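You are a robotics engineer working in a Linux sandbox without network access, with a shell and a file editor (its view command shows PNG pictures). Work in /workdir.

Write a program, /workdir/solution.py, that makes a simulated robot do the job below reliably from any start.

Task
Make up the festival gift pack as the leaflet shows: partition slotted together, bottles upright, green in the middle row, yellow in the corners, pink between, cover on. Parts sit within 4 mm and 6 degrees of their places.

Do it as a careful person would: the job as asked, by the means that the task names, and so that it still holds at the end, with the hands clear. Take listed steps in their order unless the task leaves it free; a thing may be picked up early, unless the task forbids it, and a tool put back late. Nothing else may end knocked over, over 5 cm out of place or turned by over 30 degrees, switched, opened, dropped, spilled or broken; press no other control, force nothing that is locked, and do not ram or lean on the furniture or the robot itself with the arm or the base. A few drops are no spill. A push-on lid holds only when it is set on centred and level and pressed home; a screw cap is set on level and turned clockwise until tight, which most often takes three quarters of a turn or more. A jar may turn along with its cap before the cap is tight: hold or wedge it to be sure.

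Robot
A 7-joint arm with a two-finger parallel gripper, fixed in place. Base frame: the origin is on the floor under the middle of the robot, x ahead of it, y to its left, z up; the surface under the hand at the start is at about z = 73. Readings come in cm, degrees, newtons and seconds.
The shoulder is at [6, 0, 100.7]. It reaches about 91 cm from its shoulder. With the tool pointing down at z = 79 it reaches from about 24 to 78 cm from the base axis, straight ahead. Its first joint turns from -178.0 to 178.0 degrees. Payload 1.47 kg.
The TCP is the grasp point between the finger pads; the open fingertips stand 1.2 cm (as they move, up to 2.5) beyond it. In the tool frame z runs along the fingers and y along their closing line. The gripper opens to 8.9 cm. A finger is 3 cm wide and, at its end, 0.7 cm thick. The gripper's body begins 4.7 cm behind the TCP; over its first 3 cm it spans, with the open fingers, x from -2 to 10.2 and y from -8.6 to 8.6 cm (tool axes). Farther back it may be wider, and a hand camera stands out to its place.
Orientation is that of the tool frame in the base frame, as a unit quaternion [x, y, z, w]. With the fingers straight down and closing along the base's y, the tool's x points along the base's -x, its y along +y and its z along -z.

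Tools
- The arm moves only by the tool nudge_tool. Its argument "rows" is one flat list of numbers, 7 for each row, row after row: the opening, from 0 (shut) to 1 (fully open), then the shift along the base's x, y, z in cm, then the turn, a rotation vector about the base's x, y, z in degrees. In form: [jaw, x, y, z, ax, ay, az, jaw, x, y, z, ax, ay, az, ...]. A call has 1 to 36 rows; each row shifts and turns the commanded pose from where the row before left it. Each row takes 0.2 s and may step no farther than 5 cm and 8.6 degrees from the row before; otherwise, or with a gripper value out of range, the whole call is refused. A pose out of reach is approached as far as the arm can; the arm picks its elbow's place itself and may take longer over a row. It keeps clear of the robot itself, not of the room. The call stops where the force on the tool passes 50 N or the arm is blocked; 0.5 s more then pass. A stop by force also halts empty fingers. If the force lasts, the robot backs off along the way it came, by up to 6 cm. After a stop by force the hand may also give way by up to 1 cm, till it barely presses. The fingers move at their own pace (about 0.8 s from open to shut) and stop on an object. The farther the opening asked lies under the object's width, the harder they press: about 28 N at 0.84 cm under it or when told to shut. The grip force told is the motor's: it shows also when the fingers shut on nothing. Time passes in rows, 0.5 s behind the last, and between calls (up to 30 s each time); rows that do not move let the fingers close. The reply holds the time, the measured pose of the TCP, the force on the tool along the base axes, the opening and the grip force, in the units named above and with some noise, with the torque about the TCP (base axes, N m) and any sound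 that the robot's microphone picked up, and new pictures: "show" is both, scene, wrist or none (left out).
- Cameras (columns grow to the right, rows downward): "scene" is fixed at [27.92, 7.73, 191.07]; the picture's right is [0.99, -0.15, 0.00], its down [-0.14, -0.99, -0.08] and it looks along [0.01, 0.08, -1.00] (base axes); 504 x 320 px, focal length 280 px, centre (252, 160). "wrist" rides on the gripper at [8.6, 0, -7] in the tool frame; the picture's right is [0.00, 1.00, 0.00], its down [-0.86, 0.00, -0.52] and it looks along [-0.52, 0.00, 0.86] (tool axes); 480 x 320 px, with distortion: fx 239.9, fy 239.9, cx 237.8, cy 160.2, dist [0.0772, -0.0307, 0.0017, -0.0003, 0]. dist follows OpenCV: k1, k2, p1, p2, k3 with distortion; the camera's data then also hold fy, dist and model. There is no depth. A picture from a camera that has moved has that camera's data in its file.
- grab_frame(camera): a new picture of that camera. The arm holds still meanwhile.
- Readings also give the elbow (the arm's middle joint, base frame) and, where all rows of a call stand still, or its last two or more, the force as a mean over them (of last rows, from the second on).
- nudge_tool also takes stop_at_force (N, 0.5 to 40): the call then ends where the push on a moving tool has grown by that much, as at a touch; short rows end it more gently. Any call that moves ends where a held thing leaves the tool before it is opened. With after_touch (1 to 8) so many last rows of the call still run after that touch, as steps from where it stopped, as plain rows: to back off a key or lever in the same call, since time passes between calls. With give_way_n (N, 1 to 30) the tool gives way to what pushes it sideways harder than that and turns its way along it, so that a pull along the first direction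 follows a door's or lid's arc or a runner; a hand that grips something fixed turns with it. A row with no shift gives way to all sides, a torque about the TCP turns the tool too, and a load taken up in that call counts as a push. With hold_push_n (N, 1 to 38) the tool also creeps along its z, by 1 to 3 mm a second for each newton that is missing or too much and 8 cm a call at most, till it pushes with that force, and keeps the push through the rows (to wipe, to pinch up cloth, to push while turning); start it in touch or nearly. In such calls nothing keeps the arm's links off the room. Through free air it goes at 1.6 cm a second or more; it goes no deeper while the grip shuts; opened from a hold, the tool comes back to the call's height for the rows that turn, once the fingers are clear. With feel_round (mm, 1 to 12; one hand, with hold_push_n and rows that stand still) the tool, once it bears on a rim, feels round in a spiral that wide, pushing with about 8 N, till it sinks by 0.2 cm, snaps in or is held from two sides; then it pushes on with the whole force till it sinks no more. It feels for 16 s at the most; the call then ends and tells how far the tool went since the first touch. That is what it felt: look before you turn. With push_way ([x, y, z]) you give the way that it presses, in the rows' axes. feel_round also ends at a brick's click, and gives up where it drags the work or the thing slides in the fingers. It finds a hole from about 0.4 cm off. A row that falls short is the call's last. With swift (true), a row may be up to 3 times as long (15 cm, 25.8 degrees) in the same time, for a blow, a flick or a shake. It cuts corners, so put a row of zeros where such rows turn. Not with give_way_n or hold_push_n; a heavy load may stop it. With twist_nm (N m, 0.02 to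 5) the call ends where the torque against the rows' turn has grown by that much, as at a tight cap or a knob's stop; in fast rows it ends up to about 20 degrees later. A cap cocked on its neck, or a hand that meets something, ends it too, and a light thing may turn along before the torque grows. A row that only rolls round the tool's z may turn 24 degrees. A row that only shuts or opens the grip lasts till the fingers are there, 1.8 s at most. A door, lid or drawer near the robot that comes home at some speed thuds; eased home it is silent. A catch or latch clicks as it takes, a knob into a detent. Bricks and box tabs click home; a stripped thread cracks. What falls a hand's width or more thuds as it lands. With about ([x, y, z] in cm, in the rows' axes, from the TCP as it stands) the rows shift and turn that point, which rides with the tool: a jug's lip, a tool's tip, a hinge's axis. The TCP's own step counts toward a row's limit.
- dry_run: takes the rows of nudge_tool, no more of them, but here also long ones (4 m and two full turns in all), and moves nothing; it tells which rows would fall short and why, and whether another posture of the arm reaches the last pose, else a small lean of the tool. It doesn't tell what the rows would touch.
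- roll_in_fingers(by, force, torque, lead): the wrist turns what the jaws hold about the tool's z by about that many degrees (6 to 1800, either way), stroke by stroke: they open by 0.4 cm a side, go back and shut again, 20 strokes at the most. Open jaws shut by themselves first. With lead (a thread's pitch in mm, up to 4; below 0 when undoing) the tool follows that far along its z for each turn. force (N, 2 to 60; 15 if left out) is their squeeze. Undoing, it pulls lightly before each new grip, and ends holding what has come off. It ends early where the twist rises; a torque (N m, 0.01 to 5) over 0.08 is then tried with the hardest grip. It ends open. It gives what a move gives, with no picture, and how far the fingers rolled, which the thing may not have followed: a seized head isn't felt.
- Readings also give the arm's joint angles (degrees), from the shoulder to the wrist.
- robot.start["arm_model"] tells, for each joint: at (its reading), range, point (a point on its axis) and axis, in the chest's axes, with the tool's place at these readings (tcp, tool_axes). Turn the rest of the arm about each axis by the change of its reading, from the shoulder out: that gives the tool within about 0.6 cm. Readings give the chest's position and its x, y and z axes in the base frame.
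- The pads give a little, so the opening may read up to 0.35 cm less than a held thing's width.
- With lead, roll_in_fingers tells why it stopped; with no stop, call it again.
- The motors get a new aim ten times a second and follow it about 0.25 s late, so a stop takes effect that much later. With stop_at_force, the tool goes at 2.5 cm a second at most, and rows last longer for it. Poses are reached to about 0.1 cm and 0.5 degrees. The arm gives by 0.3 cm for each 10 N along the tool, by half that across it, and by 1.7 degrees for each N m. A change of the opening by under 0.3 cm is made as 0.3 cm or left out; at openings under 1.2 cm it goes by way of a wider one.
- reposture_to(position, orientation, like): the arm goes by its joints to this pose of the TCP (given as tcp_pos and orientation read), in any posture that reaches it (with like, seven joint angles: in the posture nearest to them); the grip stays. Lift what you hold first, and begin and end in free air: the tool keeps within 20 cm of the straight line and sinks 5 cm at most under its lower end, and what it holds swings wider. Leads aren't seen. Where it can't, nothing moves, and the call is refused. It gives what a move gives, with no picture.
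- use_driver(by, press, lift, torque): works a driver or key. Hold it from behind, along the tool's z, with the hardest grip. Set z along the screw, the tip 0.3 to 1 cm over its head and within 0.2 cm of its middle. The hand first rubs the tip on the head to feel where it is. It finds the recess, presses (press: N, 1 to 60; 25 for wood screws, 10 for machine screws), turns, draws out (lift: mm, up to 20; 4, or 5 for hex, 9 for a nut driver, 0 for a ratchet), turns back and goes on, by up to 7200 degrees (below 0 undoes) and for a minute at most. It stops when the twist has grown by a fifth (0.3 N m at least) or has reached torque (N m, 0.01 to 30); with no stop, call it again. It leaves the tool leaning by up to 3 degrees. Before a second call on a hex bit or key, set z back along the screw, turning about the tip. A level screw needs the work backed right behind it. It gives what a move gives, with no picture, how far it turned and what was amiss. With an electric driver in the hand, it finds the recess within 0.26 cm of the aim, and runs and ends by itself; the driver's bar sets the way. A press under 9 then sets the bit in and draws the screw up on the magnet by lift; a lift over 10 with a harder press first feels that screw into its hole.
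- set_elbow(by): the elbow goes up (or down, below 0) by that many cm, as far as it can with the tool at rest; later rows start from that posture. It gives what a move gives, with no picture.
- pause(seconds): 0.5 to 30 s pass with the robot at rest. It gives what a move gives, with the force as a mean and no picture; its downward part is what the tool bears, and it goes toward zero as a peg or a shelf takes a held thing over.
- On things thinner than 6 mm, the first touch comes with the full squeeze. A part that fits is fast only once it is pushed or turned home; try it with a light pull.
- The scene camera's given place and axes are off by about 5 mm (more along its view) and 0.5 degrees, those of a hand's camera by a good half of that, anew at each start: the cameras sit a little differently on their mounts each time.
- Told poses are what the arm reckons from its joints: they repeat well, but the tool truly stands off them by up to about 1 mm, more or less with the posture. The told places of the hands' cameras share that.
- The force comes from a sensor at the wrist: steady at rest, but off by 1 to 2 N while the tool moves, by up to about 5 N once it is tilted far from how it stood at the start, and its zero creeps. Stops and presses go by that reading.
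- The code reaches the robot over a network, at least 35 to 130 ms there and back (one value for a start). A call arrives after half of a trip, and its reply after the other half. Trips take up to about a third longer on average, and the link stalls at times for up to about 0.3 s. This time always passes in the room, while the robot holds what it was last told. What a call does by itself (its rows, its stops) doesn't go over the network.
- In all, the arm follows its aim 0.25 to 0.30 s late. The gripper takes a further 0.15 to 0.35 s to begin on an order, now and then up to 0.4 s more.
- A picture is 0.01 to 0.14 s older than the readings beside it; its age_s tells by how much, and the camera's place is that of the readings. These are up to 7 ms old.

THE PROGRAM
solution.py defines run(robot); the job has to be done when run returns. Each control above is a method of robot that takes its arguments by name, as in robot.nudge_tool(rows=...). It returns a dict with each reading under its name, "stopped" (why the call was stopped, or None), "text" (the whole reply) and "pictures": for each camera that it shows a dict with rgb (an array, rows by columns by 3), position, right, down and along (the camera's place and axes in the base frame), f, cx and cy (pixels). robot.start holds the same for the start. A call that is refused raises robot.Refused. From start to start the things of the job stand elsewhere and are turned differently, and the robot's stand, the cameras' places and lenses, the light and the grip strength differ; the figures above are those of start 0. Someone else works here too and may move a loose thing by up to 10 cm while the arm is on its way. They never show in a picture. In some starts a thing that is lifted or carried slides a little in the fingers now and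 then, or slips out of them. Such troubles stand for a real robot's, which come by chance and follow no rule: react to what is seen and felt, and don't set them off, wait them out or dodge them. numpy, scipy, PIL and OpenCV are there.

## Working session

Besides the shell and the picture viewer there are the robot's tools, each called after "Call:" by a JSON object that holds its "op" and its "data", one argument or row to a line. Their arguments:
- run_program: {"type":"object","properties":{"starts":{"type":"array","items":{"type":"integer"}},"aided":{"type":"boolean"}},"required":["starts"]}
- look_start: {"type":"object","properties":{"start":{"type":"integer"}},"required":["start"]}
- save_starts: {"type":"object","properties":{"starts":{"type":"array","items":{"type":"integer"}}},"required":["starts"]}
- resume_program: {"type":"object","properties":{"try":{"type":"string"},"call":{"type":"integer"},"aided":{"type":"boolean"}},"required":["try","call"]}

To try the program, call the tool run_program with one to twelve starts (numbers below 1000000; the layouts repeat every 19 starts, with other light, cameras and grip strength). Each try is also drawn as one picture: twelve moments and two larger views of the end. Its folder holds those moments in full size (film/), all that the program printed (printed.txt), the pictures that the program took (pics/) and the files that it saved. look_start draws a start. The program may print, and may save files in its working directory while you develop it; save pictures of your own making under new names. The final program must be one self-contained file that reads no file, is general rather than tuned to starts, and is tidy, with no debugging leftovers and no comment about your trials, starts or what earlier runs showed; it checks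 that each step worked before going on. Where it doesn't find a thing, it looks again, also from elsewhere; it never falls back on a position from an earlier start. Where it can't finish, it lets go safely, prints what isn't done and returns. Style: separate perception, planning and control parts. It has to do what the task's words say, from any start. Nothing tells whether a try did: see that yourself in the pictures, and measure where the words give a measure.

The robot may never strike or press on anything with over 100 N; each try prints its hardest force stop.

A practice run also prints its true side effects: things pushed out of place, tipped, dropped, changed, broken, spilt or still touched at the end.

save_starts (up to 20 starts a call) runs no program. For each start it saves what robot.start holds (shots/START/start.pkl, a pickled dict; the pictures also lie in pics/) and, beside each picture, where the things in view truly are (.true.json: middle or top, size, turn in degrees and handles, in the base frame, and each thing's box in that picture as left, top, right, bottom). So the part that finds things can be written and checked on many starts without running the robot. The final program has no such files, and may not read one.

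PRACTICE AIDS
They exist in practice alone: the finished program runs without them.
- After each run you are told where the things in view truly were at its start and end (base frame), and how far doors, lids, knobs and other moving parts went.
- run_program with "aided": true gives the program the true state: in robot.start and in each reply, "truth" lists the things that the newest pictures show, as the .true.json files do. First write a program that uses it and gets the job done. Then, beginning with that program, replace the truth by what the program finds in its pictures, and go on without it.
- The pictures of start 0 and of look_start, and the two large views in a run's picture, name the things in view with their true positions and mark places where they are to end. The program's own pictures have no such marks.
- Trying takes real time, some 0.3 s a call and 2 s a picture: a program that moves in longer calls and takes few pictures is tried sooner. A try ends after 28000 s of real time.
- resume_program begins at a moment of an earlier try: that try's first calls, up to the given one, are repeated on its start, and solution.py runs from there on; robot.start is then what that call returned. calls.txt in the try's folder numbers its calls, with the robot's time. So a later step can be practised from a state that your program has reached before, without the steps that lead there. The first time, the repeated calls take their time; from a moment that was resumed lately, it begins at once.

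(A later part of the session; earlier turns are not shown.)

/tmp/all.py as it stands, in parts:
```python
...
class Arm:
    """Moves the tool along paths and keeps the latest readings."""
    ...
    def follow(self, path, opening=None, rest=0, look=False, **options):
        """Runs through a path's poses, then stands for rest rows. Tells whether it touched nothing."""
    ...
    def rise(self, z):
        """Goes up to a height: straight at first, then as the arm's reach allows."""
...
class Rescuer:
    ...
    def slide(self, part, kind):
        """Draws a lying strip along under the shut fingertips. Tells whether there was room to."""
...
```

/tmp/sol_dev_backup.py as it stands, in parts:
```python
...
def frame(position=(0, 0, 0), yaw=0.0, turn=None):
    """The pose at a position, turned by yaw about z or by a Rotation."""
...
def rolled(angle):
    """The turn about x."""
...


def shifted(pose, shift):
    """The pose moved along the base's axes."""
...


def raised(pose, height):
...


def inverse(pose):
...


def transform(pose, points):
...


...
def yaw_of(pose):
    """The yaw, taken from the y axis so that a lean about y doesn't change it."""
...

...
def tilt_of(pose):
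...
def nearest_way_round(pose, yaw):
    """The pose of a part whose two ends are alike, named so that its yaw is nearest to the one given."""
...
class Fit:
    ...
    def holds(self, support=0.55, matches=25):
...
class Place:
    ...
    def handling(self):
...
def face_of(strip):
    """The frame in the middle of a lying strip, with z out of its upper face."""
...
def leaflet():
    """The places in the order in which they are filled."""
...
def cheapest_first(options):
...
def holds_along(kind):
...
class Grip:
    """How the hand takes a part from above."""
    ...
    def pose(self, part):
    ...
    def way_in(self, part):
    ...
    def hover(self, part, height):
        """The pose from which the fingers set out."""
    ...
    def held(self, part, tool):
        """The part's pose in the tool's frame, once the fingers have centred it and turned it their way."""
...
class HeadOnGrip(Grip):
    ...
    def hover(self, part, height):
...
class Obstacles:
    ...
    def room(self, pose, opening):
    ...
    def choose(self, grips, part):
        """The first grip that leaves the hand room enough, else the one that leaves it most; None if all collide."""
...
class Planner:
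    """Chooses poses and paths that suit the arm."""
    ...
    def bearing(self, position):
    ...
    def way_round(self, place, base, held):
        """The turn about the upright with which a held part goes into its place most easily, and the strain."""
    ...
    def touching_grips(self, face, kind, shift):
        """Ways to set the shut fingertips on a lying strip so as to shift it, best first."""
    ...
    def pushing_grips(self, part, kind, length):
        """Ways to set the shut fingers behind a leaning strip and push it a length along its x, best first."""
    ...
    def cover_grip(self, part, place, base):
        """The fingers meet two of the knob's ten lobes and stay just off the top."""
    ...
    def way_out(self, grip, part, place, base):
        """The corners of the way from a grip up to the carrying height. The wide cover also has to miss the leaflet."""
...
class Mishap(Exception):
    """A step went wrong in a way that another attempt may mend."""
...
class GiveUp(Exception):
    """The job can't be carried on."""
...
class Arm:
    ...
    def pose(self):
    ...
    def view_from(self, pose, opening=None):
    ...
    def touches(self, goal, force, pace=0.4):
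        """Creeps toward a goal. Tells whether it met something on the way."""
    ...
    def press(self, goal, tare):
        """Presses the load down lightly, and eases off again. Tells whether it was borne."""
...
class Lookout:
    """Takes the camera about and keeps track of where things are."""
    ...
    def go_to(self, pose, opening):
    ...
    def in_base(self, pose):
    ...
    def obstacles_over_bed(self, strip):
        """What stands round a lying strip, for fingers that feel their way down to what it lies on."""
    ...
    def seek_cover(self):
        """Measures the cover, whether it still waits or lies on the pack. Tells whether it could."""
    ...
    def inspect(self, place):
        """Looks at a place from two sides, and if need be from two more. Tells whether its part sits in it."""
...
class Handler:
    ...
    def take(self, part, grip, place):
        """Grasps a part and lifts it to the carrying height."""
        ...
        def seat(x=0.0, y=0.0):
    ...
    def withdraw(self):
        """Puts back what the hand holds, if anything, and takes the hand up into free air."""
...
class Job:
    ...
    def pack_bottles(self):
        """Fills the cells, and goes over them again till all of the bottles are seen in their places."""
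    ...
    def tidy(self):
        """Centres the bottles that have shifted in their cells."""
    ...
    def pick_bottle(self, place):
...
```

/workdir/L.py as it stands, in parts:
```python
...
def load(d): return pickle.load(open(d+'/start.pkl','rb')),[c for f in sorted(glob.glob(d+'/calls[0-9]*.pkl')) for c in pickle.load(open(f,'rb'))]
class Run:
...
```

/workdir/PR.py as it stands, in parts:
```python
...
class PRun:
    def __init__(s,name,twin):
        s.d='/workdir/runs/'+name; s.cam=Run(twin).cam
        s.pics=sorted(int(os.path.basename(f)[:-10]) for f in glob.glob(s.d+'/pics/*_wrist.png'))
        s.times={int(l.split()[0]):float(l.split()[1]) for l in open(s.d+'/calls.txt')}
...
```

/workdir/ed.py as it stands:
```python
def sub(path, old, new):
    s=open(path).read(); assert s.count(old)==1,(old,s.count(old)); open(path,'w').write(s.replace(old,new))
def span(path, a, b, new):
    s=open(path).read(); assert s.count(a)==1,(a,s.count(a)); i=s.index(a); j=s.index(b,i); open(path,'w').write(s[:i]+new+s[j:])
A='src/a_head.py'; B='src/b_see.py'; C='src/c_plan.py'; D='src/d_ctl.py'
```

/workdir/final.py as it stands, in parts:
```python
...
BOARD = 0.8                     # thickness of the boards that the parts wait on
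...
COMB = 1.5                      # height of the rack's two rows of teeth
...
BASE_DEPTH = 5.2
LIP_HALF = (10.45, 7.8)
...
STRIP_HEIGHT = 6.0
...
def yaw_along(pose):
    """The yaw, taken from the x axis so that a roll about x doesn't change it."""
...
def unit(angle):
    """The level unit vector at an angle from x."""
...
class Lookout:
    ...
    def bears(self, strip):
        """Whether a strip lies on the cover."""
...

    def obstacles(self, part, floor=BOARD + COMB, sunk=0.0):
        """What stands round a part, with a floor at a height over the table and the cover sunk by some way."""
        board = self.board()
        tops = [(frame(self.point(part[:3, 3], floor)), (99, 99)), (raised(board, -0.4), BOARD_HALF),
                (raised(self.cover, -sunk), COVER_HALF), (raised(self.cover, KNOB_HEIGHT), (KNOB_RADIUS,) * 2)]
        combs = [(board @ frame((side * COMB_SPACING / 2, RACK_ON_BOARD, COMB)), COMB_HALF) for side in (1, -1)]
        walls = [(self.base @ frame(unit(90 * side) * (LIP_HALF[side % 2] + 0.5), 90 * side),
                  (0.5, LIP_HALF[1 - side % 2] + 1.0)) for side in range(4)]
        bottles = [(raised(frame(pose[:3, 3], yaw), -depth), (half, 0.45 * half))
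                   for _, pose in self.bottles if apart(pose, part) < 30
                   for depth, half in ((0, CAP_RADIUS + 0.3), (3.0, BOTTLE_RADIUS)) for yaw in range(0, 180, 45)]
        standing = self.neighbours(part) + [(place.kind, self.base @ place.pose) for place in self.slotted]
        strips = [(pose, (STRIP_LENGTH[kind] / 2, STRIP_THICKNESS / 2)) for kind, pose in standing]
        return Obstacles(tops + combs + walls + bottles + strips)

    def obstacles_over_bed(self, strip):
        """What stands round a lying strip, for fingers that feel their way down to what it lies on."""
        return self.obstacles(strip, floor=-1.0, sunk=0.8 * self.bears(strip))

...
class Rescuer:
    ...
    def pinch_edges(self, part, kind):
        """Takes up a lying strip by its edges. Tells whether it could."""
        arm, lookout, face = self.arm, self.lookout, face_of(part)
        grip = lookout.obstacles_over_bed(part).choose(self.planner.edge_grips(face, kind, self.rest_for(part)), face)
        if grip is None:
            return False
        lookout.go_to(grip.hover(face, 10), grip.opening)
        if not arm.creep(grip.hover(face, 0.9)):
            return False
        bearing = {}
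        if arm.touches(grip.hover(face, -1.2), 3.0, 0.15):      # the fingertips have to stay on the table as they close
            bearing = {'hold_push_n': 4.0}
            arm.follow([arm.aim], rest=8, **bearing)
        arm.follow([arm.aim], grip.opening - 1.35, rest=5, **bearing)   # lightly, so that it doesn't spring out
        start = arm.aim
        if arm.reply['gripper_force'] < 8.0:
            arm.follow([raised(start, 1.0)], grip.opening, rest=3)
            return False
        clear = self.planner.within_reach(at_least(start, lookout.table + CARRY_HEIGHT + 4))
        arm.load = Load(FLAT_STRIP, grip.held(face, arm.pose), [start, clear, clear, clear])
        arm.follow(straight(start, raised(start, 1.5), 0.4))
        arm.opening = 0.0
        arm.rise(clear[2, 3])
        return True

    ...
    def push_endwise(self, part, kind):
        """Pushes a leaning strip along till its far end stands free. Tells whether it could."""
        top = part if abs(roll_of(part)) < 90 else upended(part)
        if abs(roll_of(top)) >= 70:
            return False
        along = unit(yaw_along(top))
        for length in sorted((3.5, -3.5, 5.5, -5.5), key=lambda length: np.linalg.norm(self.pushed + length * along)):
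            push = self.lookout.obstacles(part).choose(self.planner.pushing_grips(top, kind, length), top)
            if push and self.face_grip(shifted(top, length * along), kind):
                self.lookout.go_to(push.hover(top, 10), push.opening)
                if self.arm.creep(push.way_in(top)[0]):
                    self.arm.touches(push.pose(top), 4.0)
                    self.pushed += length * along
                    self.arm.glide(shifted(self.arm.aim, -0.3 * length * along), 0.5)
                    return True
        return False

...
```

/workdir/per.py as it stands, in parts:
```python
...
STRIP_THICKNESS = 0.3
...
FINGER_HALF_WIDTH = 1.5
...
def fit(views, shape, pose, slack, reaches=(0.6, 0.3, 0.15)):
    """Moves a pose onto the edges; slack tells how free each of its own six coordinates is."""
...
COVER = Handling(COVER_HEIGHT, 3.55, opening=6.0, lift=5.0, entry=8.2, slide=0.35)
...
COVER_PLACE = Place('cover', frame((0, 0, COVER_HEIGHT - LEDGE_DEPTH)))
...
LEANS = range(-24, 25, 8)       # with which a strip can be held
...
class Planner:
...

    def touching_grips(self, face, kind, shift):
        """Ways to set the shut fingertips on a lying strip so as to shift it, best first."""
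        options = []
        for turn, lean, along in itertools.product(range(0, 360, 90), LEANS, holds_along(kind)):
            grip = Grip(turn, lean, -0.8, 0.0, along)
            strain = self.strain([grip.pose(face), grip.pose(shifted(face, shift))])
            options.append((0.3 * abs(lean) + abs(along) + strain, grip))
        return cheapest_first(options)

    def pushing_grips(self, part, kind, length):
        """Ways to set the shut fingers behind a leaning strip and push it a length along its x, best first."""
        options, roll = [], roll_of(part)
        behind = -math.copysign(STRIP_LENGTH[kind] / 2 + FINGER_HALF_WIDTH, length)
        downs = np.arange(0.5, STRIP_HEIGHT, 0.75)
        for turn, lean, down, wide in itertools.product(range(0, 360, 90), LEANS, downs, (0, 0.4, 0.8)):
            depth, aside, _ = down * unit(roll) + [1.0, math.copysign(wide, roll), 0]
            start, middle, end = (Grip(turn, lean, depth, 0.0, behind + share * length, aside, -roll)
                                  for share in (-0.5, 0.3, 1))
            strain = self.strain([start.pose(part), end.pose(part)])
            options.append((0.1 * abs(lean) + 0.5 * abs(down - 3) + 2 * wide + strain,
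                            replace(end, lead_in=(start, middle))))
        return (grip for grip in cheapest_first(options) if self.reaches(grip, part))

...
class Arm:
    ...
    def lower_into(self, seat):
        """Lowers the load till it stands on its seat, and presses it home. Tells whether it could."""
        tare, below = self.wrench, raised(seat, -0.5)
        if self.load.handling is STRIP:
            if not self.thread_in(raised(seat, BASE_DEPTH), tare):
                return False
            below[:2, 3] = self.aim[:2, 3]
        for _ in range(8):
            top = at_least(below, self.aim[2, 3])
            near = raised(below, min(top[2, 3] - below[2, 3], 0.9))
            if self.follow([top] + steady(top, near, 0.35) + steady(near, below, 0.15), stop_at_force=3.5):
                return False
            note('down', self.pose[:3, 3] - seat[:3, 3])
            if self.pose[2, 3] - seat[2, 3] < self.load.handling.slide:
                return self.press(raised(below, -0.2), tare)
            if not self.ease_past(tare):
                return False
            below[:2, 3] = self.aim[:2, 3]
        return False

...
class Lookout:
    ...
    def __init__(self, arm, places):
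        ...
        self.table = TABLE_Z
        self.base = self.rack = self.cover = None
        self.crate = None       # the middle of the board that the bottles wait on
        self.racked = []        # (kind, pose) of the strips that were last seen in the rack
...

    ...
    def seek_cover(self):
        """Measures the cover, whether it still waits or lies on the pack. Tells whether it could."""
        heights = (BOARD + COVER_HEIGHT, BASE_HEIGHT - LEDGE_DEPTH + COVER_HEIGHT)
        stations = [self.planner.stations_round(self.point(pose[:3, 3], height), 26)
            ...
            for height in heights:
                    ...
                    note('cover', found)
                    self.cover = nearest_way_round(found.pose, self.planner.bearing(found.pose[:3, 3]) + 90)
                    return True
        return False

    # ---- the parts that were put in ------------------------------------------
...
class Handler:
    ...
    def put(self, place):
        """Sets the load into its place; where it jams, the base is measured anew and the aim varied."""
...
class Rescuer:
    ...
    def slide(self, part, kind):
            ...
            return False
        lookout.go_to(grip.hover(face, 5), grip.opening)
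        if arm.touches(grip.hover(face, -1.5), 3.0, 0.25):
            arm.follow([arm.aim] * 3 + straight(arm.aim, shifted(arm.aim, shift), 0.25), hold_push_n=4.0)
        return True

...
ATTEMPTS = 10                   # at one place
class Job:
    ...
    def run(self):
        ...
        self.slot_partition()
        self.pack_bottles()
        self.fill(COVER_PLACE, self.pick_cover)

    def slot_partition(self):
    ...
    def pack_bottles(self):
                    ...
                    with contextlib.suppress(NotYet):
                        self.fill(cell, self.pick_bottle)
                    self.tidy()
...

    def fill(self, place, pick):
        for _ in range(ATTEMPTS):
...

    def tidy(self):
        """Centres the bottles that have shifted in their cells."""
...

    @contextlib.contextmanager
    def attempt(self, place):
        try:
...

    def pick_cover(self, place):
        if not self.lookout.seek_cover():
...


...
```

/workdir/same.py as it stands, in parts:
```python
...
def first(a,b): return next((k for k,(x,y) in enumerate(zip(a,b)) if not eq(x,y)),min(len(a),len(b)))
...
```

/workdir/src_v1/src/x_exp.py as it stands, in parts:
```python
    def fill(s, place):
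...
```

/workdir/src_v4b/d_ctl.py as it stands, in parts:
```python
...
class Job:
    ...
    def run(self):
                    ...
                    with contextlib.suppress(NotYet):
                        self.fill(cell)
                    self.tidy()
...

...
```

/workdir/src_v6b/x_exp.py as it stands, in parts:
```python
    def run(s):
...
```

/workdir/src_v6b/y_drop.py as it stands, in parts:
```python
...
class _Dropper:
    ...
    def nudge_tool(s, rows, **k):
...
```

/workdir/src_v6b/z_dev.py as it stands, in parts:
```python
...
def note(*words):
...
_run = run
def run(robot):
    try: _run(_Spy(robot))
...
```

Call:
{"op": "resume_program", "data": {
  "try": "066_start126",
  "call": 456,
  "aided": true
}}

```text
start 126: the program ran to its end; ended at 1055 s after 2 calls; force stops 0; side effects: none; picture: runs/074_start126/film.png
truly, at the start (base frame, cm): gift pack base middle [35.6, 47.2, 76.0], turned -163.0 degrees; gift pack cover middle [21.2, 74.5, 79.5], turned -50.0 degrees; long partition strip middle [11.2, 66.1, 76.8], turned -50.0 degrees; long partition strip middle [13.0, 67.5, 76.8], turned -50.0 degrees; short partition strip middle [5.9, 61.6, 76.8], turned -50.0 degrees; short partition strip middle [7.7, 63.1, 76.8], turned -50.0 degrees; short partition strip middle [9.4, 64.6, 76.8], turned -50.0 degrees; mango sherbet bottle middle [45.9, 17.7, 80.0], turned 81.0 degrees; rose sherbet bottle middle [52.4, 10.6, 80.0], turned -129.0 degrees; rose sherbet bottle middle [58.4, 17.2, 80.0], turned 38.0 degrees; mango sherbet bottle middle [53.5, 23.5, 80.0], turned 47.0 degrees; khus sherbet bottle middle [42.6, 25.1, 80.0], turned 11.0 degrees; khus sherbet bottle middle [48.6, 29.8, 80.0], turned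 56.0 degrees; khus sherbet bottle middle [54.6, 34.5, 80.0], turned 38.0 degrees; khus sherbet bottle middle [60.6, 39.1, 80.0], turned 20.0 degrees; mango sherbet bottle middle [59.5, 28.2, 80.0], turned 29.0 degrees
truly, at the end (base frame, cm): gift pack base middle [35.6, 47.0, 76.0], turned -166.0 degrees; gift pack cover middle [35.7, 47.0, 83.7], turned 14.0 degrees; long partition strip middle [35.0, 49.6, 76.8], turned -166.0 degrees; long partition strip middle [36.3, 44.5, 76.8], turned -166.0 degrees; short partition strip middle [40.9, 48.3, 76.8], turned -76.0 degrees; short partition strip middle [30.5, 45.7, 76.8], turned -75.0 degrees; mango sherbet bottle middle [29.6, 39.8, 80.0], turned 118.0 degrees; rose sherbet bottle middle [34.6, 41.3, 80.0], turned -86.0 degrees; rose sherbet bottle middle [31.9, 51.3, 80.0], turned 81.0 degrees; mango sherbet bottle middle [26.7, 50.1, 80.0], turned 88.0 degrees; khus sherbet bottle middle [28.0, 45.0, 80.0], turned 39.0 degrees; khus sherbet bottle middle [33.1, 46.5, 80.0], turned 80.0 degrees; khus sherbet bottle middle [38.3, 47.9, 80.0], turned 60.0 degrees; khus sherbet bottle middle [43.5, 48.8, 80.0], turned 35.0 degrees; mango sherbet bottle middle [42.2, 53.9, 80.0], turned 47.0 degrees; rose sherbet bottle middle [37.2, 52.6, 80.0], turned 53.0 degrees
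time_s: 1052.9
tcp_pos: [36.2, 46.17, 90.59]
orientation: [0.454, 0.866, 0.098, -0.186]
wrist_force: [-0.6, -2.2, 2.3]
torque: [0.05, 0.06, 0.32]
finger_gap: 3.53
gripper_force: 23.2
joint angles: [61.1, 15.9, -13.1, 110.9, 34.9, 52.8, -97.3]
elbow: [13.32, 10.8, 127.49]
joints allow a turn about the tool's z of: [280.0, -80.0]
chest position: [-0.04, -0.05, 100.71]
chest axes: [[1.0, 0.0, 0.0004], [0.0, 1.0, 0.0007], [-0.0004, -0.0007, 1.0]]
stopped in row 5: the force on the tool changed by as much as was asked; the commanded pose now lies on the row's line, as far along as the tool got
[([35.6, 47.0, 76.0], -166.0, 0), ([35.8, 46.9, 84.1], 14.0, 1)]
[([35.6, 47.0, 76.0], -166.0, 0), ([35.7, 47.0, 83.7], 14.0, 0)]
time_s: 1055.1
tcp_pos: [36.06, 46.35, 90.38]
orientation: [0.454, 0.866, 0.095, -0.187]
wrist_force: [-0.2, 0.3, 0.0]
mean force: [-0.26, 0.35, -0.05]
torque: [-0.04, -0.02, 0.01]
finger_gap: 6.05
gripper_force: 0.1
joint angles: [61.2, 16.3, -13.0, 110.6, 34.8, 52.9, -97.0]
elbow: [13.32, 10.9, 127.39]
joints allow a turn abou
```

```bash
cd /workdir; cp /tmp/sol_dev_backup.py solution.py; cat > t102.py <<'E'
import glob,re,numpy as np
rows=[]
for f in sorted(glob.glob('runs/0[3-6]*/log.txt')):
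    L=open(f).read().split('\n')
    for i,l in enumerate(L):
        if 'in hand' in l:
            seg=[x for x in L[i+1:i+12]]
            out=[]
            for x in seg:
                if ' down ' in x: out.append('d'+re.search(r'\[(.*?)\]',x).group(1).split()[-1])
                if ' home ' in x: out.append('h'+re.search(r'\[(.*?)\]',x).group(1).split()[-1]); 
                if 'inspect cover' in x: out.append(x.split('inspect cover')[1]); break
                if 'in hand' in x: break
            if out: rows.append((f.split('/')[1],out))
d=np.array([float(o[0][1:]) for _,o in rows if o[0][0]=='d'])
print(len(d), np.percentile(d,[0,5,25,50,75,95,100]))
ins=[]
for n,o in rows:
    m=re.search(r'\[(.*?)\] (\S+)',o[-1])
    if m:
        v=np.array(m.group(1).split(),float); ins.append([np.hypot(*v[:2]),v[2],float(m.group(2))])
        if ins[-1][0]>0.2 or ins[-1][2]>0.8 or abs(v[2])>0.15: print(n,o)
    if o[0][0]=='d' and abs(float(o[0][1:]))>0.13: print('   ',n,o)
print(np.percentile(np.array(ins),[0,5,50,95,99,100],axis=0))
E
python t102.py; grep -l "^cover:" runs/*/printed.txt | while read f; do echo $f $(grep "^cover:" $f | sort | uniq -c); done; cat src/x_cov.py src/x_base.py; grep -c "click\|thud\|sound" runs/067_start126/log.txt
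```

```text
72 [-0.07   -0.0345 -0.01    0.02    0.0525  1.0245  1.05  ]
    040_start59 ['d0.18', 'h0.08', ' 1.00 [ 0.07 -0.1  -0.01] 0.44']
    064_start93 ['d1.02']
    064_start93 ['d1.02']
    064_start93 ['d1.03']
    064_start93 ['d1.05']
    064_start93 ['d1.05']
    064_start93 ['d1.03']
[[ 0.01       -0.11        0.08      ]
 [ 0.01619677 -0.06        0.1       ]
 [ 0.07245606 -0.01        0.25      ]
 [ 0.1523144   0.0775      0.4175    ]
 [ 0.16602861  0.13        0.4745    ]
 [ 0.17204651  0.13        0.52      ]]
runs/015_start12/printed.txt 1 cover: the arm was stopped: stopped in row 1: the force on the tool passed its limit at 50 N (the readings are from after the stop); the commanded pose is now the measured one
runs/056_start101/printed.txt 1 cover: the part slipped out of the fingers
runs/064_start93/printed.txt 1 cover: the part does not go into its place 1 cover: the part slipped out of the fingers
runs/066_start121/printed.txt 1 cover: the part slipped out of the fingers
    def run(s):
        DROP.update(only=[])
        s.dropped = set()
        super().run()
    def pick_bottle(s, place):
        raise GiveUp('strips only')
    def put(s, place):
        k = s.places.index(place); rnd = s.arm.robot.rnd; arm = s.arm
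        if k in (0, 2, 3) and k not in s.dropped:
            s.dropped.add(k)
            spot = s.lookout.cover @ frame((rnd.uniform(-8, 8), COVER_HALF[1] - rnd.uniform(0.5, 3.5), STRIP_HEIGHT + rnd.uniform(1, 4)), rnd.uniform(-20, 20)) @ rolled(rnd.uniform(4, 12))
            pose = min((spot @ frame(yaw=y) @ inverse(arm.load.held) for y in (0, 180)), key=lambda p: s.planner.strain([p]))
            arm.swing(s.planner.within_reach(raised(pose, 3)), 2.0); arm.glide(s.planner.within_reach(pose), rest=2)
            arm.load = None
            arm.follow([arm.aim], 3.0, rest=5)
            note('DROPPED', spot)
            raise Mishap('dropped on purpose')
        super().put(place)


# ---- development: pretends that the base was moved
_put = Handler.put
_count = [0]
def _put2(self, place):
    _count[0] += 1
    if _count[0] in (2, 6, 12, 19, 22):
        k = _count[0]
        self.lookout.base = shifted(self.lookout.base, 9 * unit(100 * k)) @ frame(yaw=15 if k % 4 else -15)
        note('PRETEND', place.name)
    return _put(self, place)
Handler.put = _put2
0
```

```bash
cd /workdir; cat > e_tmp.py <<'E'
from ed import *
span(C,'    def touching_grips(self','    def pushing_grips(self','''    def touching_grips(self, face, kind, shift):
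        """Ways to set the shut fingertips on a lying strip and draw it along by a shift, best first."""
        options, (x, y, _) = [], face[:3, :3].T @ shift
        for turn, lean, along, aside in itertools.product(range(0, 360, 90), LEANS, holds_along(kind), (0, 1, -1)):
            depth = STRIP_THICKNESS / 2 - FINGER_HALF_WIDTH * abs(math.sin(math.radians(lean)))
            *way, end = (Grip(turn, lean, depth, 0.0, along + share * x, aside + share * y)
                         for share in np.linspace(0, 1, 5))
            strain = self.strain([way[0].pose(face), end.pose(face)])
            options.append((0.3 * abs(lean) + abs(along) + 2 * abs(aside) + strain, replace(end, lead_in=way)))
        return cheapest_first(options)

''')
sub(D,'''        lookout.go_to(grip.hover(face, 5), grip.opening)
        if arm.touches(grip.hover(face, -1.5), 3.0, 0.25):
''','''        lookout.go_to(grip.hover(face, 6), grip.opening)
        if not arm.touches(grip.hover(face, 1.2), 3.0) and arm.touches(grip.hover(face, -0.6), 3.0, 0.25):
            note('SLIDE touch', (inverse(grip.hover(face, 0.3)) @ arm.pose)[:3, 3])
''')
# the cover
sub(D,'''            if self.pose[2, 3] - seat[2, 3] < self.load.handling.slide:
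                return self.press(raised(below, -0.2), tare)
''','''            short = self.pose[2, 3] - seat[2, 3]
            if self.load.handling is COVER and short < 0.12:    # under more push its knob could twist in the fingers
                return True
            if short < self.load.handling.slide:
                return self.press(raised(below, -0.2), tare)
''')
sub(D,'''        """Measures the cover, whether it still waits or lies on the pack. Tells whether it could."""
''','''        """The cover's pose, whether it still waits or lies on the pack; None if it isn't found."""
''')
sub(D,'''                    self.cover = nearest_way_round(found.pose, self.planner.bearing(found.pose[:3, 3]) + 90)
                    return True
        return False
''','''                    pose = nearest_way_round(found.pose, self.planner.bearing(found.pose[:3, 3]) + 90)
                    if not self.in_base(pose):
                        self.cover = pose
                    return pose
        return None
''')
sub(D,'''        self.base = self.rack = self.cover = None
''','''        self.base = self.rack = None
        self.cover = None       # the pose in which it waits
''')
sub(D,'''        self.pack_bottles()
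        self.fill(COVER_PLACE, self.pick_cover)
''','''        self.pack_bottles()
        self.close_pack()
''')
sub(D,'self.fill(cell, self.pick_bottle)','self.fill(cell)')
span(D,'    def fill(self, place, pick):','    def tidy(self):','''    def fill(self, cell):
        for _ in range(ATTEMPTS):
            with self.attempt(cell):
                self.pick_bottle(cell)
                self.handler.put(cell)
            if self.lookout.inspect(cell):
                return
        raise GiveUp(f'the {cell.name} could not be put in its place')

''')
sub(D,'''    @contextlib.contextmanager
    def attempt(self, place):''','''    def close_pack(self):
        """Puts the cover on. A failure may have jolted the bottles, so they are gone over before the next attempt."""
        for failures in range(ATTEMPTS):
            if failures:
                self.uncover()
                self.pack_bottles()
            part = self.locate_cover()
            with self.attempt(COVER_PLACE):
                self.pick_cover(part, self.planner.cover_grip(part, COVER_PLACE, self.lookout.base))
                self.handler.put(COVER_PLACE)
            if self.lookout.inspect(COVER_PLACE):
                return
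        raise GiveUp('the cover could not be put in its place')

    def uncover(self):
        """Takes the cover back to where it waited, if it lies on the pack."""
        base, home = self.lookout.base, self.lookout.cover
        grip = self.planner.cover_grip(home, COVER_PLACE, base)
        turn, _ = self.planner.way_round(COVER_PLACE, base, grip.held(home, grip.pose(home)))
        for _ in range(ATTEMPTS):
            part = self.locate_cover()
            if not self.lookout.in_base(part):
                return
            with self.attempt(COVER_PLACE):
                note('UNCOVER')
                self.pick_cover(nearest_way_round(part, yaw_of(base) + turn), grip)
                self.arm.load.way = self.planner.way_out(grip, home, COVER_PLACE, base)
                self.handler.withdraw()
        raise GiveUp('the cover could not be taken off again')

    @contextlib.contextmanager
    def attempt(self, place):''')
span(D,'    def pick_cover(self, place):','def run(robot):','''    def locate_cover(self):
        part = self.lookout.seek_cover()
        if part is None:
            raise GiveUp('the cover could not be found again')
        return part

    def pick_cover(self, part, grip):
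        view = self.arm.view_from(raised(grip.pose(part), 4.5), COVER.opening)
        found = fit([view], CoverShape, part, (0.3, 0.3, 0.3, 0, 0, 1))
        note('cover hover', grip.lean, found)
        if not found.holds():
            raise Mishap('the cover is no longer where it was')
        self.handler.take(found.pose, grip, COVER_PLACE)


''')
E
python e_tmp.py && ./build.sh && grep -n "seek_cover" src/*.py; cat src/y_drop.py src/z_dev.py src/x_exp.py
```

```text
src/d_ctl.py:496:    def seek_cover(self):
src/d_ctl.py:846:        lookout.seek_cover()
src/d_ctl.py:909:        self.lookout.seek_cover()
src/d_ctl.py:1027:        lookout.seek_cover()
src/d_ctl.py:1065:        part = self.lookout.seek_cover()
src/x_exp.py:4:        L.survey(); L.calibrate(); L.seek_cover()


# ---- development: drops parts on purpose, by opening the fingers ----
import random
DROP = dict(strip=1.0, bottle=0.6, cover=1.0, early=0.4, only=None, rows=(7, 30))
class _Dropper:
    def __init__(s, robot):
        s._r = robot; s.start = robot.start; s.Refused = robot.Refused; s.left = None; s.job = None; s.done = set()
        s.rnd = random.Random(int(abs(sum(robot.start['tcp_pos'])) * 100) + SEED); s.load = None
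    def __getattr__(s, name): return getattr(s._r, name)
    def nudge_tool(s, rows, **k):
        load = s.job.arm.load
        if load is not s.load:
            s.load = load; s.left = None
            key = len(s.job.to_do)
            if load and key not in s.done:
                s.done.add(key)
                kind = 'strip' if load.handling is STRIP else 'bottle' if load.handling is BOTTLE else 'cover'
                if s.rnd.random() < DROP[kind] if DROP['only'] is None else key in DROP['only']:
                    s.left = s.rnd.choice([3, 4, 4, 5, 6]) if s.rnd.random() < DROP['early'] * (kind == 'strip') else s.rnd.randrange(*DROP['rows'])
        R = np.array(rows).reshape(-1, 7)
        if s.left is None or not load: return s._r.nudge_tool(rows=rows, **k)
        if s.left >= len(R):
            s.left -= len(R); return s._r.nudge_tool(rows=rows, **k)
        R = R[:s.left + 3].copy(); R[s.left:, 0] = (load.handling.width + 0.45) / FULL_GAP
        R = np.vstack([R, [R[-1, 0], 0, 0, 0, 0, 0, 0]]); n = s.left; s.left = None
        s._r.nudge_tool(rows=R.ravel().tolist())
        r = dict(s._r.nudge_tool(rows=[0.0] * 7)); r['stopped'] = 'dropped on purpose'
        note('DROPPED', n, r['tcp_pos'])
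        return r
_Job = Job
class Job(_Job):
    def __init__(s, robot):
        d = _Dropper(robot); super().__init__(d); d.job = s


# ---- development wrapper ----
import pickle, traceback
np.set_printoptions(suppress=True, linewidth=220, precision=2)
_LOG = []; _CALLS = []
def _fmt(w):
    if isinstance(w, Fit):
        return f"[{w.pose[:3,3]} yaw {yaw_of(w.pose):.1f} tilt {tilt_of(w.pose):.1f} sup {w.support:.2f} n {w.matches} sd {np.round(w.doubt,3)}]"
    if isinstance(w, np.ndarray) and w.shape == (4, 4):
        return f"<{w[:3,3]} yaw {yaw_of(w):.1f} tilt {tilt_of(w):.1f}>"
    if isinstance(w, (float, np.floating)): return f"{w:.2f}"
    if isinstance(w, (list, tuple)): return '(' + ' '.join(_fmt(x) for x in w) + ')'
    return str(w)
def note(*words):
    _LOG.append(f"#{len(_CALLS)} " + ' '.join(_fmt(w) for w in words))
class _Spy:
    def __init__(s, robot): s._r = robot; s.start = robot.start; s.Refused = robot.Refused
    def __getattr__(s, name):
        f = getattr(s._r, name)
        def g(**k):
            try: r = f(**k)
            except s.Refused as e:
                _LOG.append(f"   REFUSED {name} {e}"); raise
            _CALLS.append((name, k, r))
            extra = [l for l in r['text'].split('\n') if l.split(':')[0] not in ('time_s','tcp_pos','orientation','wrist_force','torque','finger_gap','gripper_force','joint angles','elbow','chest position','chest axes','mean force',"joints allow a turn about the tool's z of")]
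            extra=[e for e in extra if 'changed by as much' not in e and 'stops so far' not in e]
            if extra or r['stopped'] and 'changed by as much' not in r['stopped']: _LOG.append(f"   #{len(_CALLS)} t={r['time_s']} {r['tcp_pos']} gap {r['finger_gap']} stop={(r['stopped'] or '')[:60]} {[e[:150] for e in extra if not e.startswith('stopped in row')]}")
            return r
        return g
_run = run
def run(robot):
    try: _run(_Spy(robot))
    except Exception: 
        _LOG.append(traceback.format_exc()); print(traceback.format_exc()[-600:])
    open('log.txt', 'w').write('\n'.join(_LOG) + '\n')
    pickle.dump(robot.start, open('start.pkl', 'wb'))
    for k in range(0, len(_CALLS), 100): pickle.dump(_CALLS[k:k + 100], open(f'calls{k // 100:02d}.pkl', 'wb'))
    def run(s):
        DROP.update(strip=1.0, early=0.6)
        L = s.lookout
        L.survey(); L.calibrate(); L.seek_cover()
        s.slot_partition()
    def pick_fallen_strip(s, place, patient):
        note('TRUTH', [(t['name'][:5], t['centre'], t['yaw'], t['tilt']) for t in s.arm.reply['truth'] if t['tilt'] > 4.5 and 'eaflet' not in t['name']])
        return super().pick_fallen_strip(place, patient)
```

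```bash
cd /workdir; cat > t103.py <<'E'
from L import *
import time
T=Run('067_start130')
pl=Planner(T.start,T.cam)
class A: pass
arm=A(); arm.camera=T.cam; arm.planner=pl
places=leaflet(); lo=Lookout(arm,places)
lo.table=73.05; lo.base=frame((41.55,45.8,79.05),-127.3); lo.cover=nearest_way_round(frame((25.9,74.5,82.85),-48), pl.bearing(np.array([25.9,74.5,0]))+90); lo.rack=frame((14.4,64.2,79.85),-48)
lo.slotted=places[:2]
face=frame((32.85,54.32,73.54),52); part=face@rolled(90)@frame((0,0,3))
print(face_of(part)[:3,3], transform(inverse(lo.base),face[:3,3]))
ob=lo.obstacles_over_bed(part); shift=np.array([-6.38,-4.83,0])
for kind in ('short','long'):
    t=time.process_time()
    g=ob.choose(pl.touching_grips(face,kind,shift),face); print(kind,time.process_time()-t,g.turn,g.lean,g.depth,g.lead_in[0].along,g.lead_in[0].aside,[round(ob.room(p,0.),2) for p in g.way_in(face)])
for d in (-0.8,-0.15,0.15):
    print(d,[[round(ob.room(Grip(t,0,d,0.,0).pose(shifted(face,s*shift)),0.),2) for s in (0,.5,1)] for t in (0,90,180,270)])
E
python t103.py
```

```text
[32.85 54.32 73.54] [ -1.51 -12.08  -5.51]
short 0.09201969700000001 180 0 0.15 0.0 0.0 [np.float64(0.24), np.float64(0.64), np.float64(0.8), np.float64(0.8), np.float64(0.63)]
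long 0.08038214300000002 180 0 0.15 0.0 0.0 [np.float64(0.24), np.float64(0.64), np.float64(0.8), np.float64(0.8), np.float64(0.63)]
-0.8 [[np.float64(0.79), np.float64(1.22), np.float64(1.87)], [np.float64(1.64), np.float64(1.64), np.float64(1.64)], [np.float64(0.79), np.float64(0.97), np.float64(0.63)], [np.float64(-1.36), np.float64(0.17), np.float64(2.29)]]
-0.15 [[np.float64(0.54), np.float64(0.94), np.float64(1.45)], [np.float64(0.99), np.float64(0.99), np.float64(1.17)], [np.float64(0.54), np.float64(0.94), np.float64(0.63)], [np.float64(-2.01), np.float64(0.17), np.float64(1.64)]]
0.15 [[np.float64(0.24), np.float64(0.8), np.float64(1.34)], [np.float64(0.69), np.float64(0.69), np.float64(1.17)], [np.float64(0.24), np.float64(0.8), np.float64(0.63)], [np.float64(-2.31), np.float64(0.17), np.float64(1.34)]]
```

```bash
cd /workdir; cat runs/066_start130/printed.txt; ls runs/066_start130/pics | grep png | sed 's/_wrist.png//' | tr '\n' ' ' | cut -c1-900; echo; cat > t104.py <<'E'
from PR import *
R=PRun('066_start130','067_start130')
for k in R.pics:
    if 378<=k<=400:
        v=R.view(k); print(k, v.tool[:3,3], round(yaw_of(v.tool),1), round(tilt_of(v.tool),1), json.load(open(f'{R.d}/pics/{k:03d}_wrist.json')).get('time_s'))
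print(json.load(open(f'{R.d}/pics/384_wrist.json')))
E
python t104.py; sed -n 330,400p runs/066_start130/calls.txt | awk '{printf "%s %s %s;", $1,$2,substr($4,1,3)}'
```

```text
short strip: the part slipped out of the fingers
short strip: the fingers did not get hold of the part
short strip: the fingers did not get hold of the part
short strip: the fingers could not take the fallen strip as it lay
short strip: the fingers could not take the fallen strip as it lay
short strip: the fingers could not take the fallen strip as it lay
short strip: the fingers could not take the fallen strip as it lay
short strip: the fingers could not take the fallen strip as it lay
The gift pack is made up.
000_scene.png 000 004 006 009 012 014 016 017 019 020 022 025 026 027 029 032 034 036 037 045 073 074 078 079 081 088 117 118 121 123 124 131 135 136 139 140 144 146 147 148 149 150 154 155 157 158 159 163 164 165 166 167 171 172 173 180 204 205 208 209 210 217 242 243 246 247 249 250 251 252 253 254 264 265 268 269 273 275 276 277 278 279 283 284 285 286 287 290 291 292 293 295 296 297 298 308 309 312 313 316 318 319 320 321 322 326 327 328 329 330 333 334 335 337 338 341 342 343 344 345 349 350 351 352 353 366 367 370 371 374 376 377 378 379 380 384 385 386 387 388 398 399 402 403 406 408 409 410 411 412 416 417 418 419 420 423 424 425 426 427 437 438 441 442 445 447 448 449 450 451 455 456 457 458 459 476 477 480 481 484 486 487 488 489 490 493 494 495 496 497 514 515 518 519 523 525 526 527 528 529 532 533 534 535 536 564 587 588 591 592 596 605 606 608 609 613 621 622 624 625 629 63

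378 [12.93 66.53 95.79] -82.2 0.1 None
379 [23.29 64.26 94.73] -82.5 34.3 None
380 [15.56 53.47 93.57] -82.5 51.9 None
384 [30.61 51.71 92.57] -129.1 29.2 None
385 [25.13 59.15 90.61] -128.9 34.3 None
386 [36.8  59.34 91.83] -129.0 0.1 None
387 [39.07 47.86 90.71] -128.8 34.3 None
388 [25.99 46.02 89.68] -128.8 52.2 None
398 [30.47 31.66 93.35] -128.0 29.2 None
399 [36.51 39.65 93.31] -127.9 29.1 None
{'position': [33.26, 54.94, 102.9], 'right': [0.7763, -0.6304, -0.0003], 'down': [-0.63, -0.7758, 0.035], 'along': [-0.0222, -0.027, -0.9994], 'f': 239.9, 'cx': 237.8, 'cy': 160.2, 'fy': 239.9, 'dist': [0.0772, -0.0307, 0.0017, -0.0003, 0], 'model': 'radial', 'age_s': 0.036}
330 766.2 nud;331 769.6 rep;332 771.1 nud;333 773.3 nud;334 775.8 nud;335 778.3 nud;336 781.2 nud;337 785.7 nud;338 788.5 rep;339 790.8 nud;340 796.6 nud;341 804.5 nud;342 807.3 nud;343 810.2 nud;344 812.0 rep;345 813.5 nud;346 815.3 nud;347 817.3 nud;348 819.0 rep;349 820.3 nud;350 822.6 nud;351 823.7 nud;352 826.1 rep;353 827.4 nud;354 829.2 rep;355 830.5 nud;356 832.8 nud;357 835.2 nud;358 837.7 nud;359 841.8 nud;360 849.8 nud;361 853.3 rep;362 854.8 nud;363 857.0 nud;364 859.5 nud;365 862.0 nud;366 865.3 nud;367 867.2 nud;368 870.4 rep;369 872.1 nud;370 874.3 nud;371 876.8 nud;372 879.3 nud;373 882.2 nud;374 886.4 nud;375 889.2 rep;376 891.5 nud;377 896.9 nud;378 904.7 nud;379 907.6 nud;380 908.7 nud;381 910.4 rep;382 911.9 nud;383 913.8 nud;384 915.5 nud;385 917.0 rep;386 918.2 nud;387 920.5 nud;388 921.6 nud;389 924.0 rep;390 925.3 nud;391 927.2 rep;392 928.5 nud;393 930.8 nud;394 933.2 nud;395 935.7 nud;396 939.2 nud;397 947.2 nud;398 950.3 rep;399 951.9 nud;400 954.2 nud;
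```

```bash
cd /workdir; cat > solution.py <<'E'
import numpy as np
def run(robot):
    s=robot.start
    print(s['text'][:300])
    def tell(r):
        print([(t['name'][:9],t['centre'],t['yaw'],t['tilt']) for t in r.get('truth',[]) if 'strip' in t['name'] or 'base' in t['name']])
    tell(robot.grab_frame(camera='wrist'))
    tell(robot.grab_frame(camera='scene'))
    def show(r): print(r['tcp_pos'],r['orientation'],r['wrist_force'],r['torque'],r['stopped']); tell(r)
    show(robot.nudge_tool(rows=[0,0,0,0,0,0,0]*3,hold_push_n=4.0,show='wrist'))
    for k in range(4):
        show(robot.nudge_tool(rows=[0,-6.38/32,-4.83/32,0,0,0,0]*8,hold_push_n=4.0,show='wrist'))
E
```

```text
(no output)
```

Call:
{"op": "resume_program", "data": {
  "try": "066_start130",
  "call": 340,
  "aided": true
}}

```text
start 130: the program ran to its end; ended at 807 s after 7 calls; force stops 0; side effects: gift cross is still touched; picture: runs/075_start130/film.png
truly, at the start (base frame, cm): gift pack base middle [41.6, 45.8, 76.0], turned -127.0 degrees; gift pack cover middle [25.9, 74.5, 79.5], turned -48.0 degrees; long partition strip middle [16.1, 65.8, 76.8], turned -48.0 degrees; long partition strip middle [17.8, 67.3, 76.8], turned -48.0 degrees; short partition strip middle [10.9, 61.2, 76.8], turned -48.0 degrees; short partition strip middle [12.7, 62.7, 76.8], turned -48.0 degrees; short partition strip middle [14.4, 64.2, 76.8], turned -48.0 degrees; mango sherbet bottle middle [53.6, 21.4, 80.0], turned 58.0 degrees; rose sherbet bottle middle [57.6, 13.1, 80.0], turned -70.0 degrees; rose sherbet bottle middle [64.3, 18.5, 80.0], turned 31.0 degrees; mango sherbet bottle middle [60.1, 25.3, 80.0], turned 40.0 degrees; khus sherbet bottle middle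 [49.5, 28.2, 80.0], turned 4.0 degrees; khus sherbet bottle middle [55.9, 32.2, 80.0], turned 49.0 degrees; khus sherbet bottle middle [62.4, 36.1, 80.0], turned 31.0 degrees; khus sherbet bottle middle [68.9, 40.1, 80.0], turned 13.0 degrees; mango sherbet bottle middle [66.6, 29.3, 80.0], turned 22.0 degrees
truly, at the end (base frame, cm): gift pack base middle [37.9, 43.4, 76.0], turned -112.0 degrees; gift pack cover middle [22.7, 78.1, 79.5], turned -48.0 degrees; long partition strip middle [35.4, 44.4, 76.8], turned -112.0 degrees; long partition strip middle [40.4, 42.5, 76.8], turned -112.0 degrees; short partition strip middle [27.4, 51.1, 73.1], turned -117.0 degrees; short partition strip middle [37.9, 43.5, 76.8], turned 160.0 degrees; short partition strip middle [39.9, 48.4, 76.8], turned 159.0 degrees; mango sherbet bottle middle [53.6, 21.4, 80.0], turned 58.0 degrees; rose sherbet bottle middle [57.6, 13.1, 80.0], turned -70.0 degrees; rose sherbet bottle middle [64.3, 18.5, 80.0], turned 31.0 degrees; mango sherbet bottle middle [60.1, 25.3, 80.0], turned 40.0 degrees; khus sherbet bottle middle [49.5, 28.2, 80.0], turned 4.0 degrees; khus sherbet bottle middle [55.9, 32.2, 80.0], turned 49.0 degrees; khus sherbet bottle middle [62.4, 36.1, 80.0], turned 31.0 degrees; khus sherbet bottle middle [68.9, 40.1, 80.0], turned 13.0 degrees; mango sherbet bottle middle [66.6, 29.3, 80.0], turned 22.0 degrees
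nt angles: [61.6, 41.4, 2.3, 93.7, -1.9, 44.7, 12.5]
elbow: [16.91, 20.58, 119.2]
joints allow a turn about the tool's 
[('gift pack', [41.6, 45.8, 76.0], -127.0, 0), ('long part', [39.6, 47.5, 76.8], -127.0, 0), ('long part', [43.8, 44.3, 76.8], -127.0, 0), ('short par', [32.9, 54.3, 73.1], -128.0, 90), ('short par', [41.7, 45.9, 76.8], 142.0, 0), ('short par', [44.9, 50.2, 76.8], 142.0, 0)]
[('gift pack', [41.6, 45.8, 76.0], -127.0, 0), ('long part', [39.6, 47.5, 76.8], -127.0, 0), ('long part', [43.8, 44.3, 76.8], -127.0, 0), ('short par', [32.9, 54.3, 73.1], -128.0, 90), ('short par', [41.7, 45.9, 76.8], 142.0, 0), ('short par', [44.9, 50.2, 76.8], 142.0, 0)]
[32.99, 54.35, 75.73] [0.898, 0.44, 0.001, -0.002] [-1.2, -1.7, 4.9] [-0.04, -0.01, 0.01] None
[('gift pack', [41.6, 45.8, 76.0], -127.0, 0), ('long part', [39.6, 47.5, 76.8], -127.0, 0), ('long part', [43.8, 44.3, 76.8], -127.0, 0), ('short par', [33.0, 54.3, 73.1], -128.0, 90), ('short par', [41.7, 45.9, 76.8], 142.0, 0), ('short par', [44.9, 50.2, 76.8], 142.0, 0)]
[31.58, 53.23, 75.74] [0.897, 0.441, 0.0, 0.0] [2.6, 2.4, 2.4] [-0.11, 0.02, 0.16] None
[('gift pack', [41.2, 45.6, 76.0], -126.0, 0), ('long part', [39.0, 47.1, 76.8], -126.0, 0), ('long part', [43.4, 44.2, 76.8], -126.0, 0), ('short par', [31.8, 53.4, 73.1], -128.0, 90), ('short par', [41.2, 45.6, 76.8], 147.0, 0), ('short par', [44.3, 50.0, 76.8], 146.0, 1)]
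[29.97, 52.08, 75.73] [0.898, 0.441, 0.0, 0.0] [2.7, 2.0, 3.0] [-0.1, 0.05, 0.15] None
[('gift pack', [40.1, 44.9, 76.0], -121.0, 0), ('long part', [37.7, 46.2, 76.8], -121.0, 0), ('long part', [42.4, 43.6, 76.8], -121.0, 0), ('short par', [30.3, 52.6, 73.1], -124.0, 90), ('short par', [40.0, 44.9, 76.8], 152.0, 0), ('short par', [42.8, 49.5, 76.8], 150.0, 1)]
[28.36, 50.87, 75.73] [0.897, 0.441, 0.0, 0.0] [2.5, 2.0, 3.2] [-0.07, 0.03, 0.13] None
[('gift pack', [38.9, 44.1, 76.0], -116.0, 0), ('long part', [36.5, 45.3, 76.8], -116.0, 0), ('long part', [41.3, 43.1, 76.8], -116.0, 0), ('short par', [28.8, 51.8, 73.1], -120.0, 90), ('short par', [38.9, 44.2, 76.8], 156.0, 0), ('short par', [41.3, 48.9, 76.8], 155.0, 1)]
[26.68, 49.62, 75.75] [0.898, 0.44, 0.001, 0.0] [0.6, 0.7, 5.0] [-0.02, -0.05, 0.04] None
[('gift pack', [37.9, 43.4, 76.0], -112.0, 0), ('long part', [35.4, 44.4, 76.8], -112.0, 0), ('long part', [40.4, 42.5, 76.8], -112.0, 0), ('short par', [27.4, 51.1, 73.1], -117.0, 90), ('short par', [37.9, 43.5, 76.8], 160.0, 0), ('short par', [39.9, 48.4, 76.8], 159.0, 1)]
```

```bash
cd /workdir; cat > e_tmp.py <<'E'
from ed import *
sub(D,'''    def obstacles(self, part, floor=BOARD + COMB, sunk=0.0):
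        """What stands round a part, with a floor at a height over the table and the cover sunk by some way."""
        board = self.board()
''','''    def obstacles(self, part, floor=BOARD + COMB, sunk=0.0, sweep=False):
        """What stands round a part, with a floor at a height over the table and the cover sunk by some way.

        A hand that sweeps along could catch between the partition's ends, so to it the base's walls are as high.
        """
        board, rim = self.board(), raised(self.base, sweep * (STRIP_HEIGHT - BASE_DEPTH))
''')
sub(D,'''        walls = [(self.base @ frame(unit(90 * side) * (LIP_HALF[side % 2] + 0.5), 90 * side),
''','''        walls = [(rim @ frame(unit(90 * side) * (LIP_HALF[side % 2] + 0.5), 90 * side),
''')
sub(D,'''    def obstacles_over_bed(self, strip):
''','''    def obstacles_over_bed(self, strip, sweep=False):
''')
sub(D,'sunk=0.8 * self.bears(strip))','sunk=0.8 * self.bears(strip), sweep=sweep)')
sub(D,'lookout.obstacles_over_bed(part)\n        if not lies_flat','lookout.obstacles_over_bed(part, sweep=True)\n        if not lies_flat')
sub(D,'''        along = unit(yaw_along(top))
''','''        along, obstacles = unit(yaw_along(top)), self.lookout.obstacles(part, sweep=not self.lookout.in_base(part))
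''')
sub(D,'push = self.lookout.obstacles(part).choose(','push = obstacles.choose(')
sub(C,'for share in np.linspace(0, 1, 5))','for share in np.linspace(0, 1, 9))')
E
python e_tmp.py && ./build.sh; sed -i 's/places\[:2\]/places[:4]/; s/obstacles_over_bed(part)/obstacles_over_bed(part,True)/' t103.py; python t103.py | sed 's/np.float64//g'; awk 'length>120' final.py; grep -l SLIDE runs/*/log.txt | while read f; do echo $f $(grep -c SLIDE $f); done | tail -30
```

```text
[32.85 54.32 73.54] [ -1.51 -12.08  -5.51]
short 0.11445750200000004 90 0 0.15 0.0 0.0 [(0.69), (0.69), (0.69), (0.69), (0.69), (0.69), (0.69), (0.69), (0.69)]
long 0.09946661499999998 90 0 0.15 0.0 0.0 [(0.69), (0.69), (0.69), (0.69), (0.69), (0.69), (0.69), (0.69), (0.69)]
-0.8 [[(0.39), (0.8), (1.45)], [(1.64), (1.64), (1.64)], [(0.39), (0.8), (0.63)], [(-1.36), (0.17), (2.29)]]
-0.15 [[(0.14), (0.54), (0.99)], [(0.99), (0.99), (0.99)], [(0.14), (0.54), (0.63)], [(-2.01), (0.17), (1.64)]]
0.15 [[(-0.16), (0.37), (0.69)], [(0.69), (0.69), (0.69)], [(-0.16), (0.37), (0.63)], [(-2.31), (0.17), (1.34)]]
runs/027_start1/log.txt 2
runs/027_start11/log.txt 7
runs/027_start12/log.txt 3
runs/027_start6/log.txt 4
runs/028_start12/log.txt 6
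runs/028_start6/log.txt 2
runs/030_start11/log.txt 1
runs/030_start12/log.txt 1
runs/030_start4/log.txt 1
runs/030_start6/log.txt 1
runs/030_start7/log.txt 4
runs/032_start4/log.txt 1
runs/044_start3/log.txt 1
runs/045_start0/log.txt 1
runs/046_start1/log.txt 9
runs/046_start12/log.txt 1
runs/046_start14/log.txt 2
runs/046_start16/log.txt 2
runs/046_start4/log.txt 2
runs/047_start1/log.txt 9
runs/047_start14/log.txt 9
runs/047_start16/log.txt 3
runs/048_start16/log.txt 3
runs/051_start9/log.txt 1
runs/053_start15/log.txt 3
runs/053_start4/log.txt 5
runs/053_start7/log.txt 2
```

```bash
cd /workdir; cat > src/x_sl.py <<'E'


# ---- development: one slide from a resumed moment
_Job = Job
class Job(_Job):
    def run(s):
        lo, pl = s.lookout, s.planner
        lo.table=73.05; lo.base=frame((41.55,45.8,79.05),-127.3)
        lo.cover=nearest_way_round(frame((22.7,78.1,82.85),-48), pl.bearing(np.array([25.9,74.5,0]))+90); lo.rack=frame((14.4,64.2,79.85),-48)
        lo.slotted=s.places[:4]
        part=frame((32.85,54.32,73.3),52)@rolled(90)@frame((0,0,3))
        print(s.rescuer.slide(part,'short'), s.arm.wrench)
        s.arm.rise(100)
        print(_LOG)
E
(cat /tmp/all.py src/x_sl.py src/z_dev.py) > solution.py; cat > src/x_jolt.py <<'E'


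# ---- development: jolts the pack with the cover, once
_lower = Arm.lower_into
_jolts = [0]
def _lower2(self, seat):
    ok = _lower(self, seat)
    if ok and self.load.handling is COVER and not _jolts[0]:
        _jolts[0] = 1
        p = self.aim[:3, 3]
        self.follow([frame(p + [0.3, -0.3, 0], 4.5) @ frame(-p) @ self.aim], rest=2)
        note('JOLT')
    return ok
Arm.lower_into = _lower2
E
```

```text
(no output)
```

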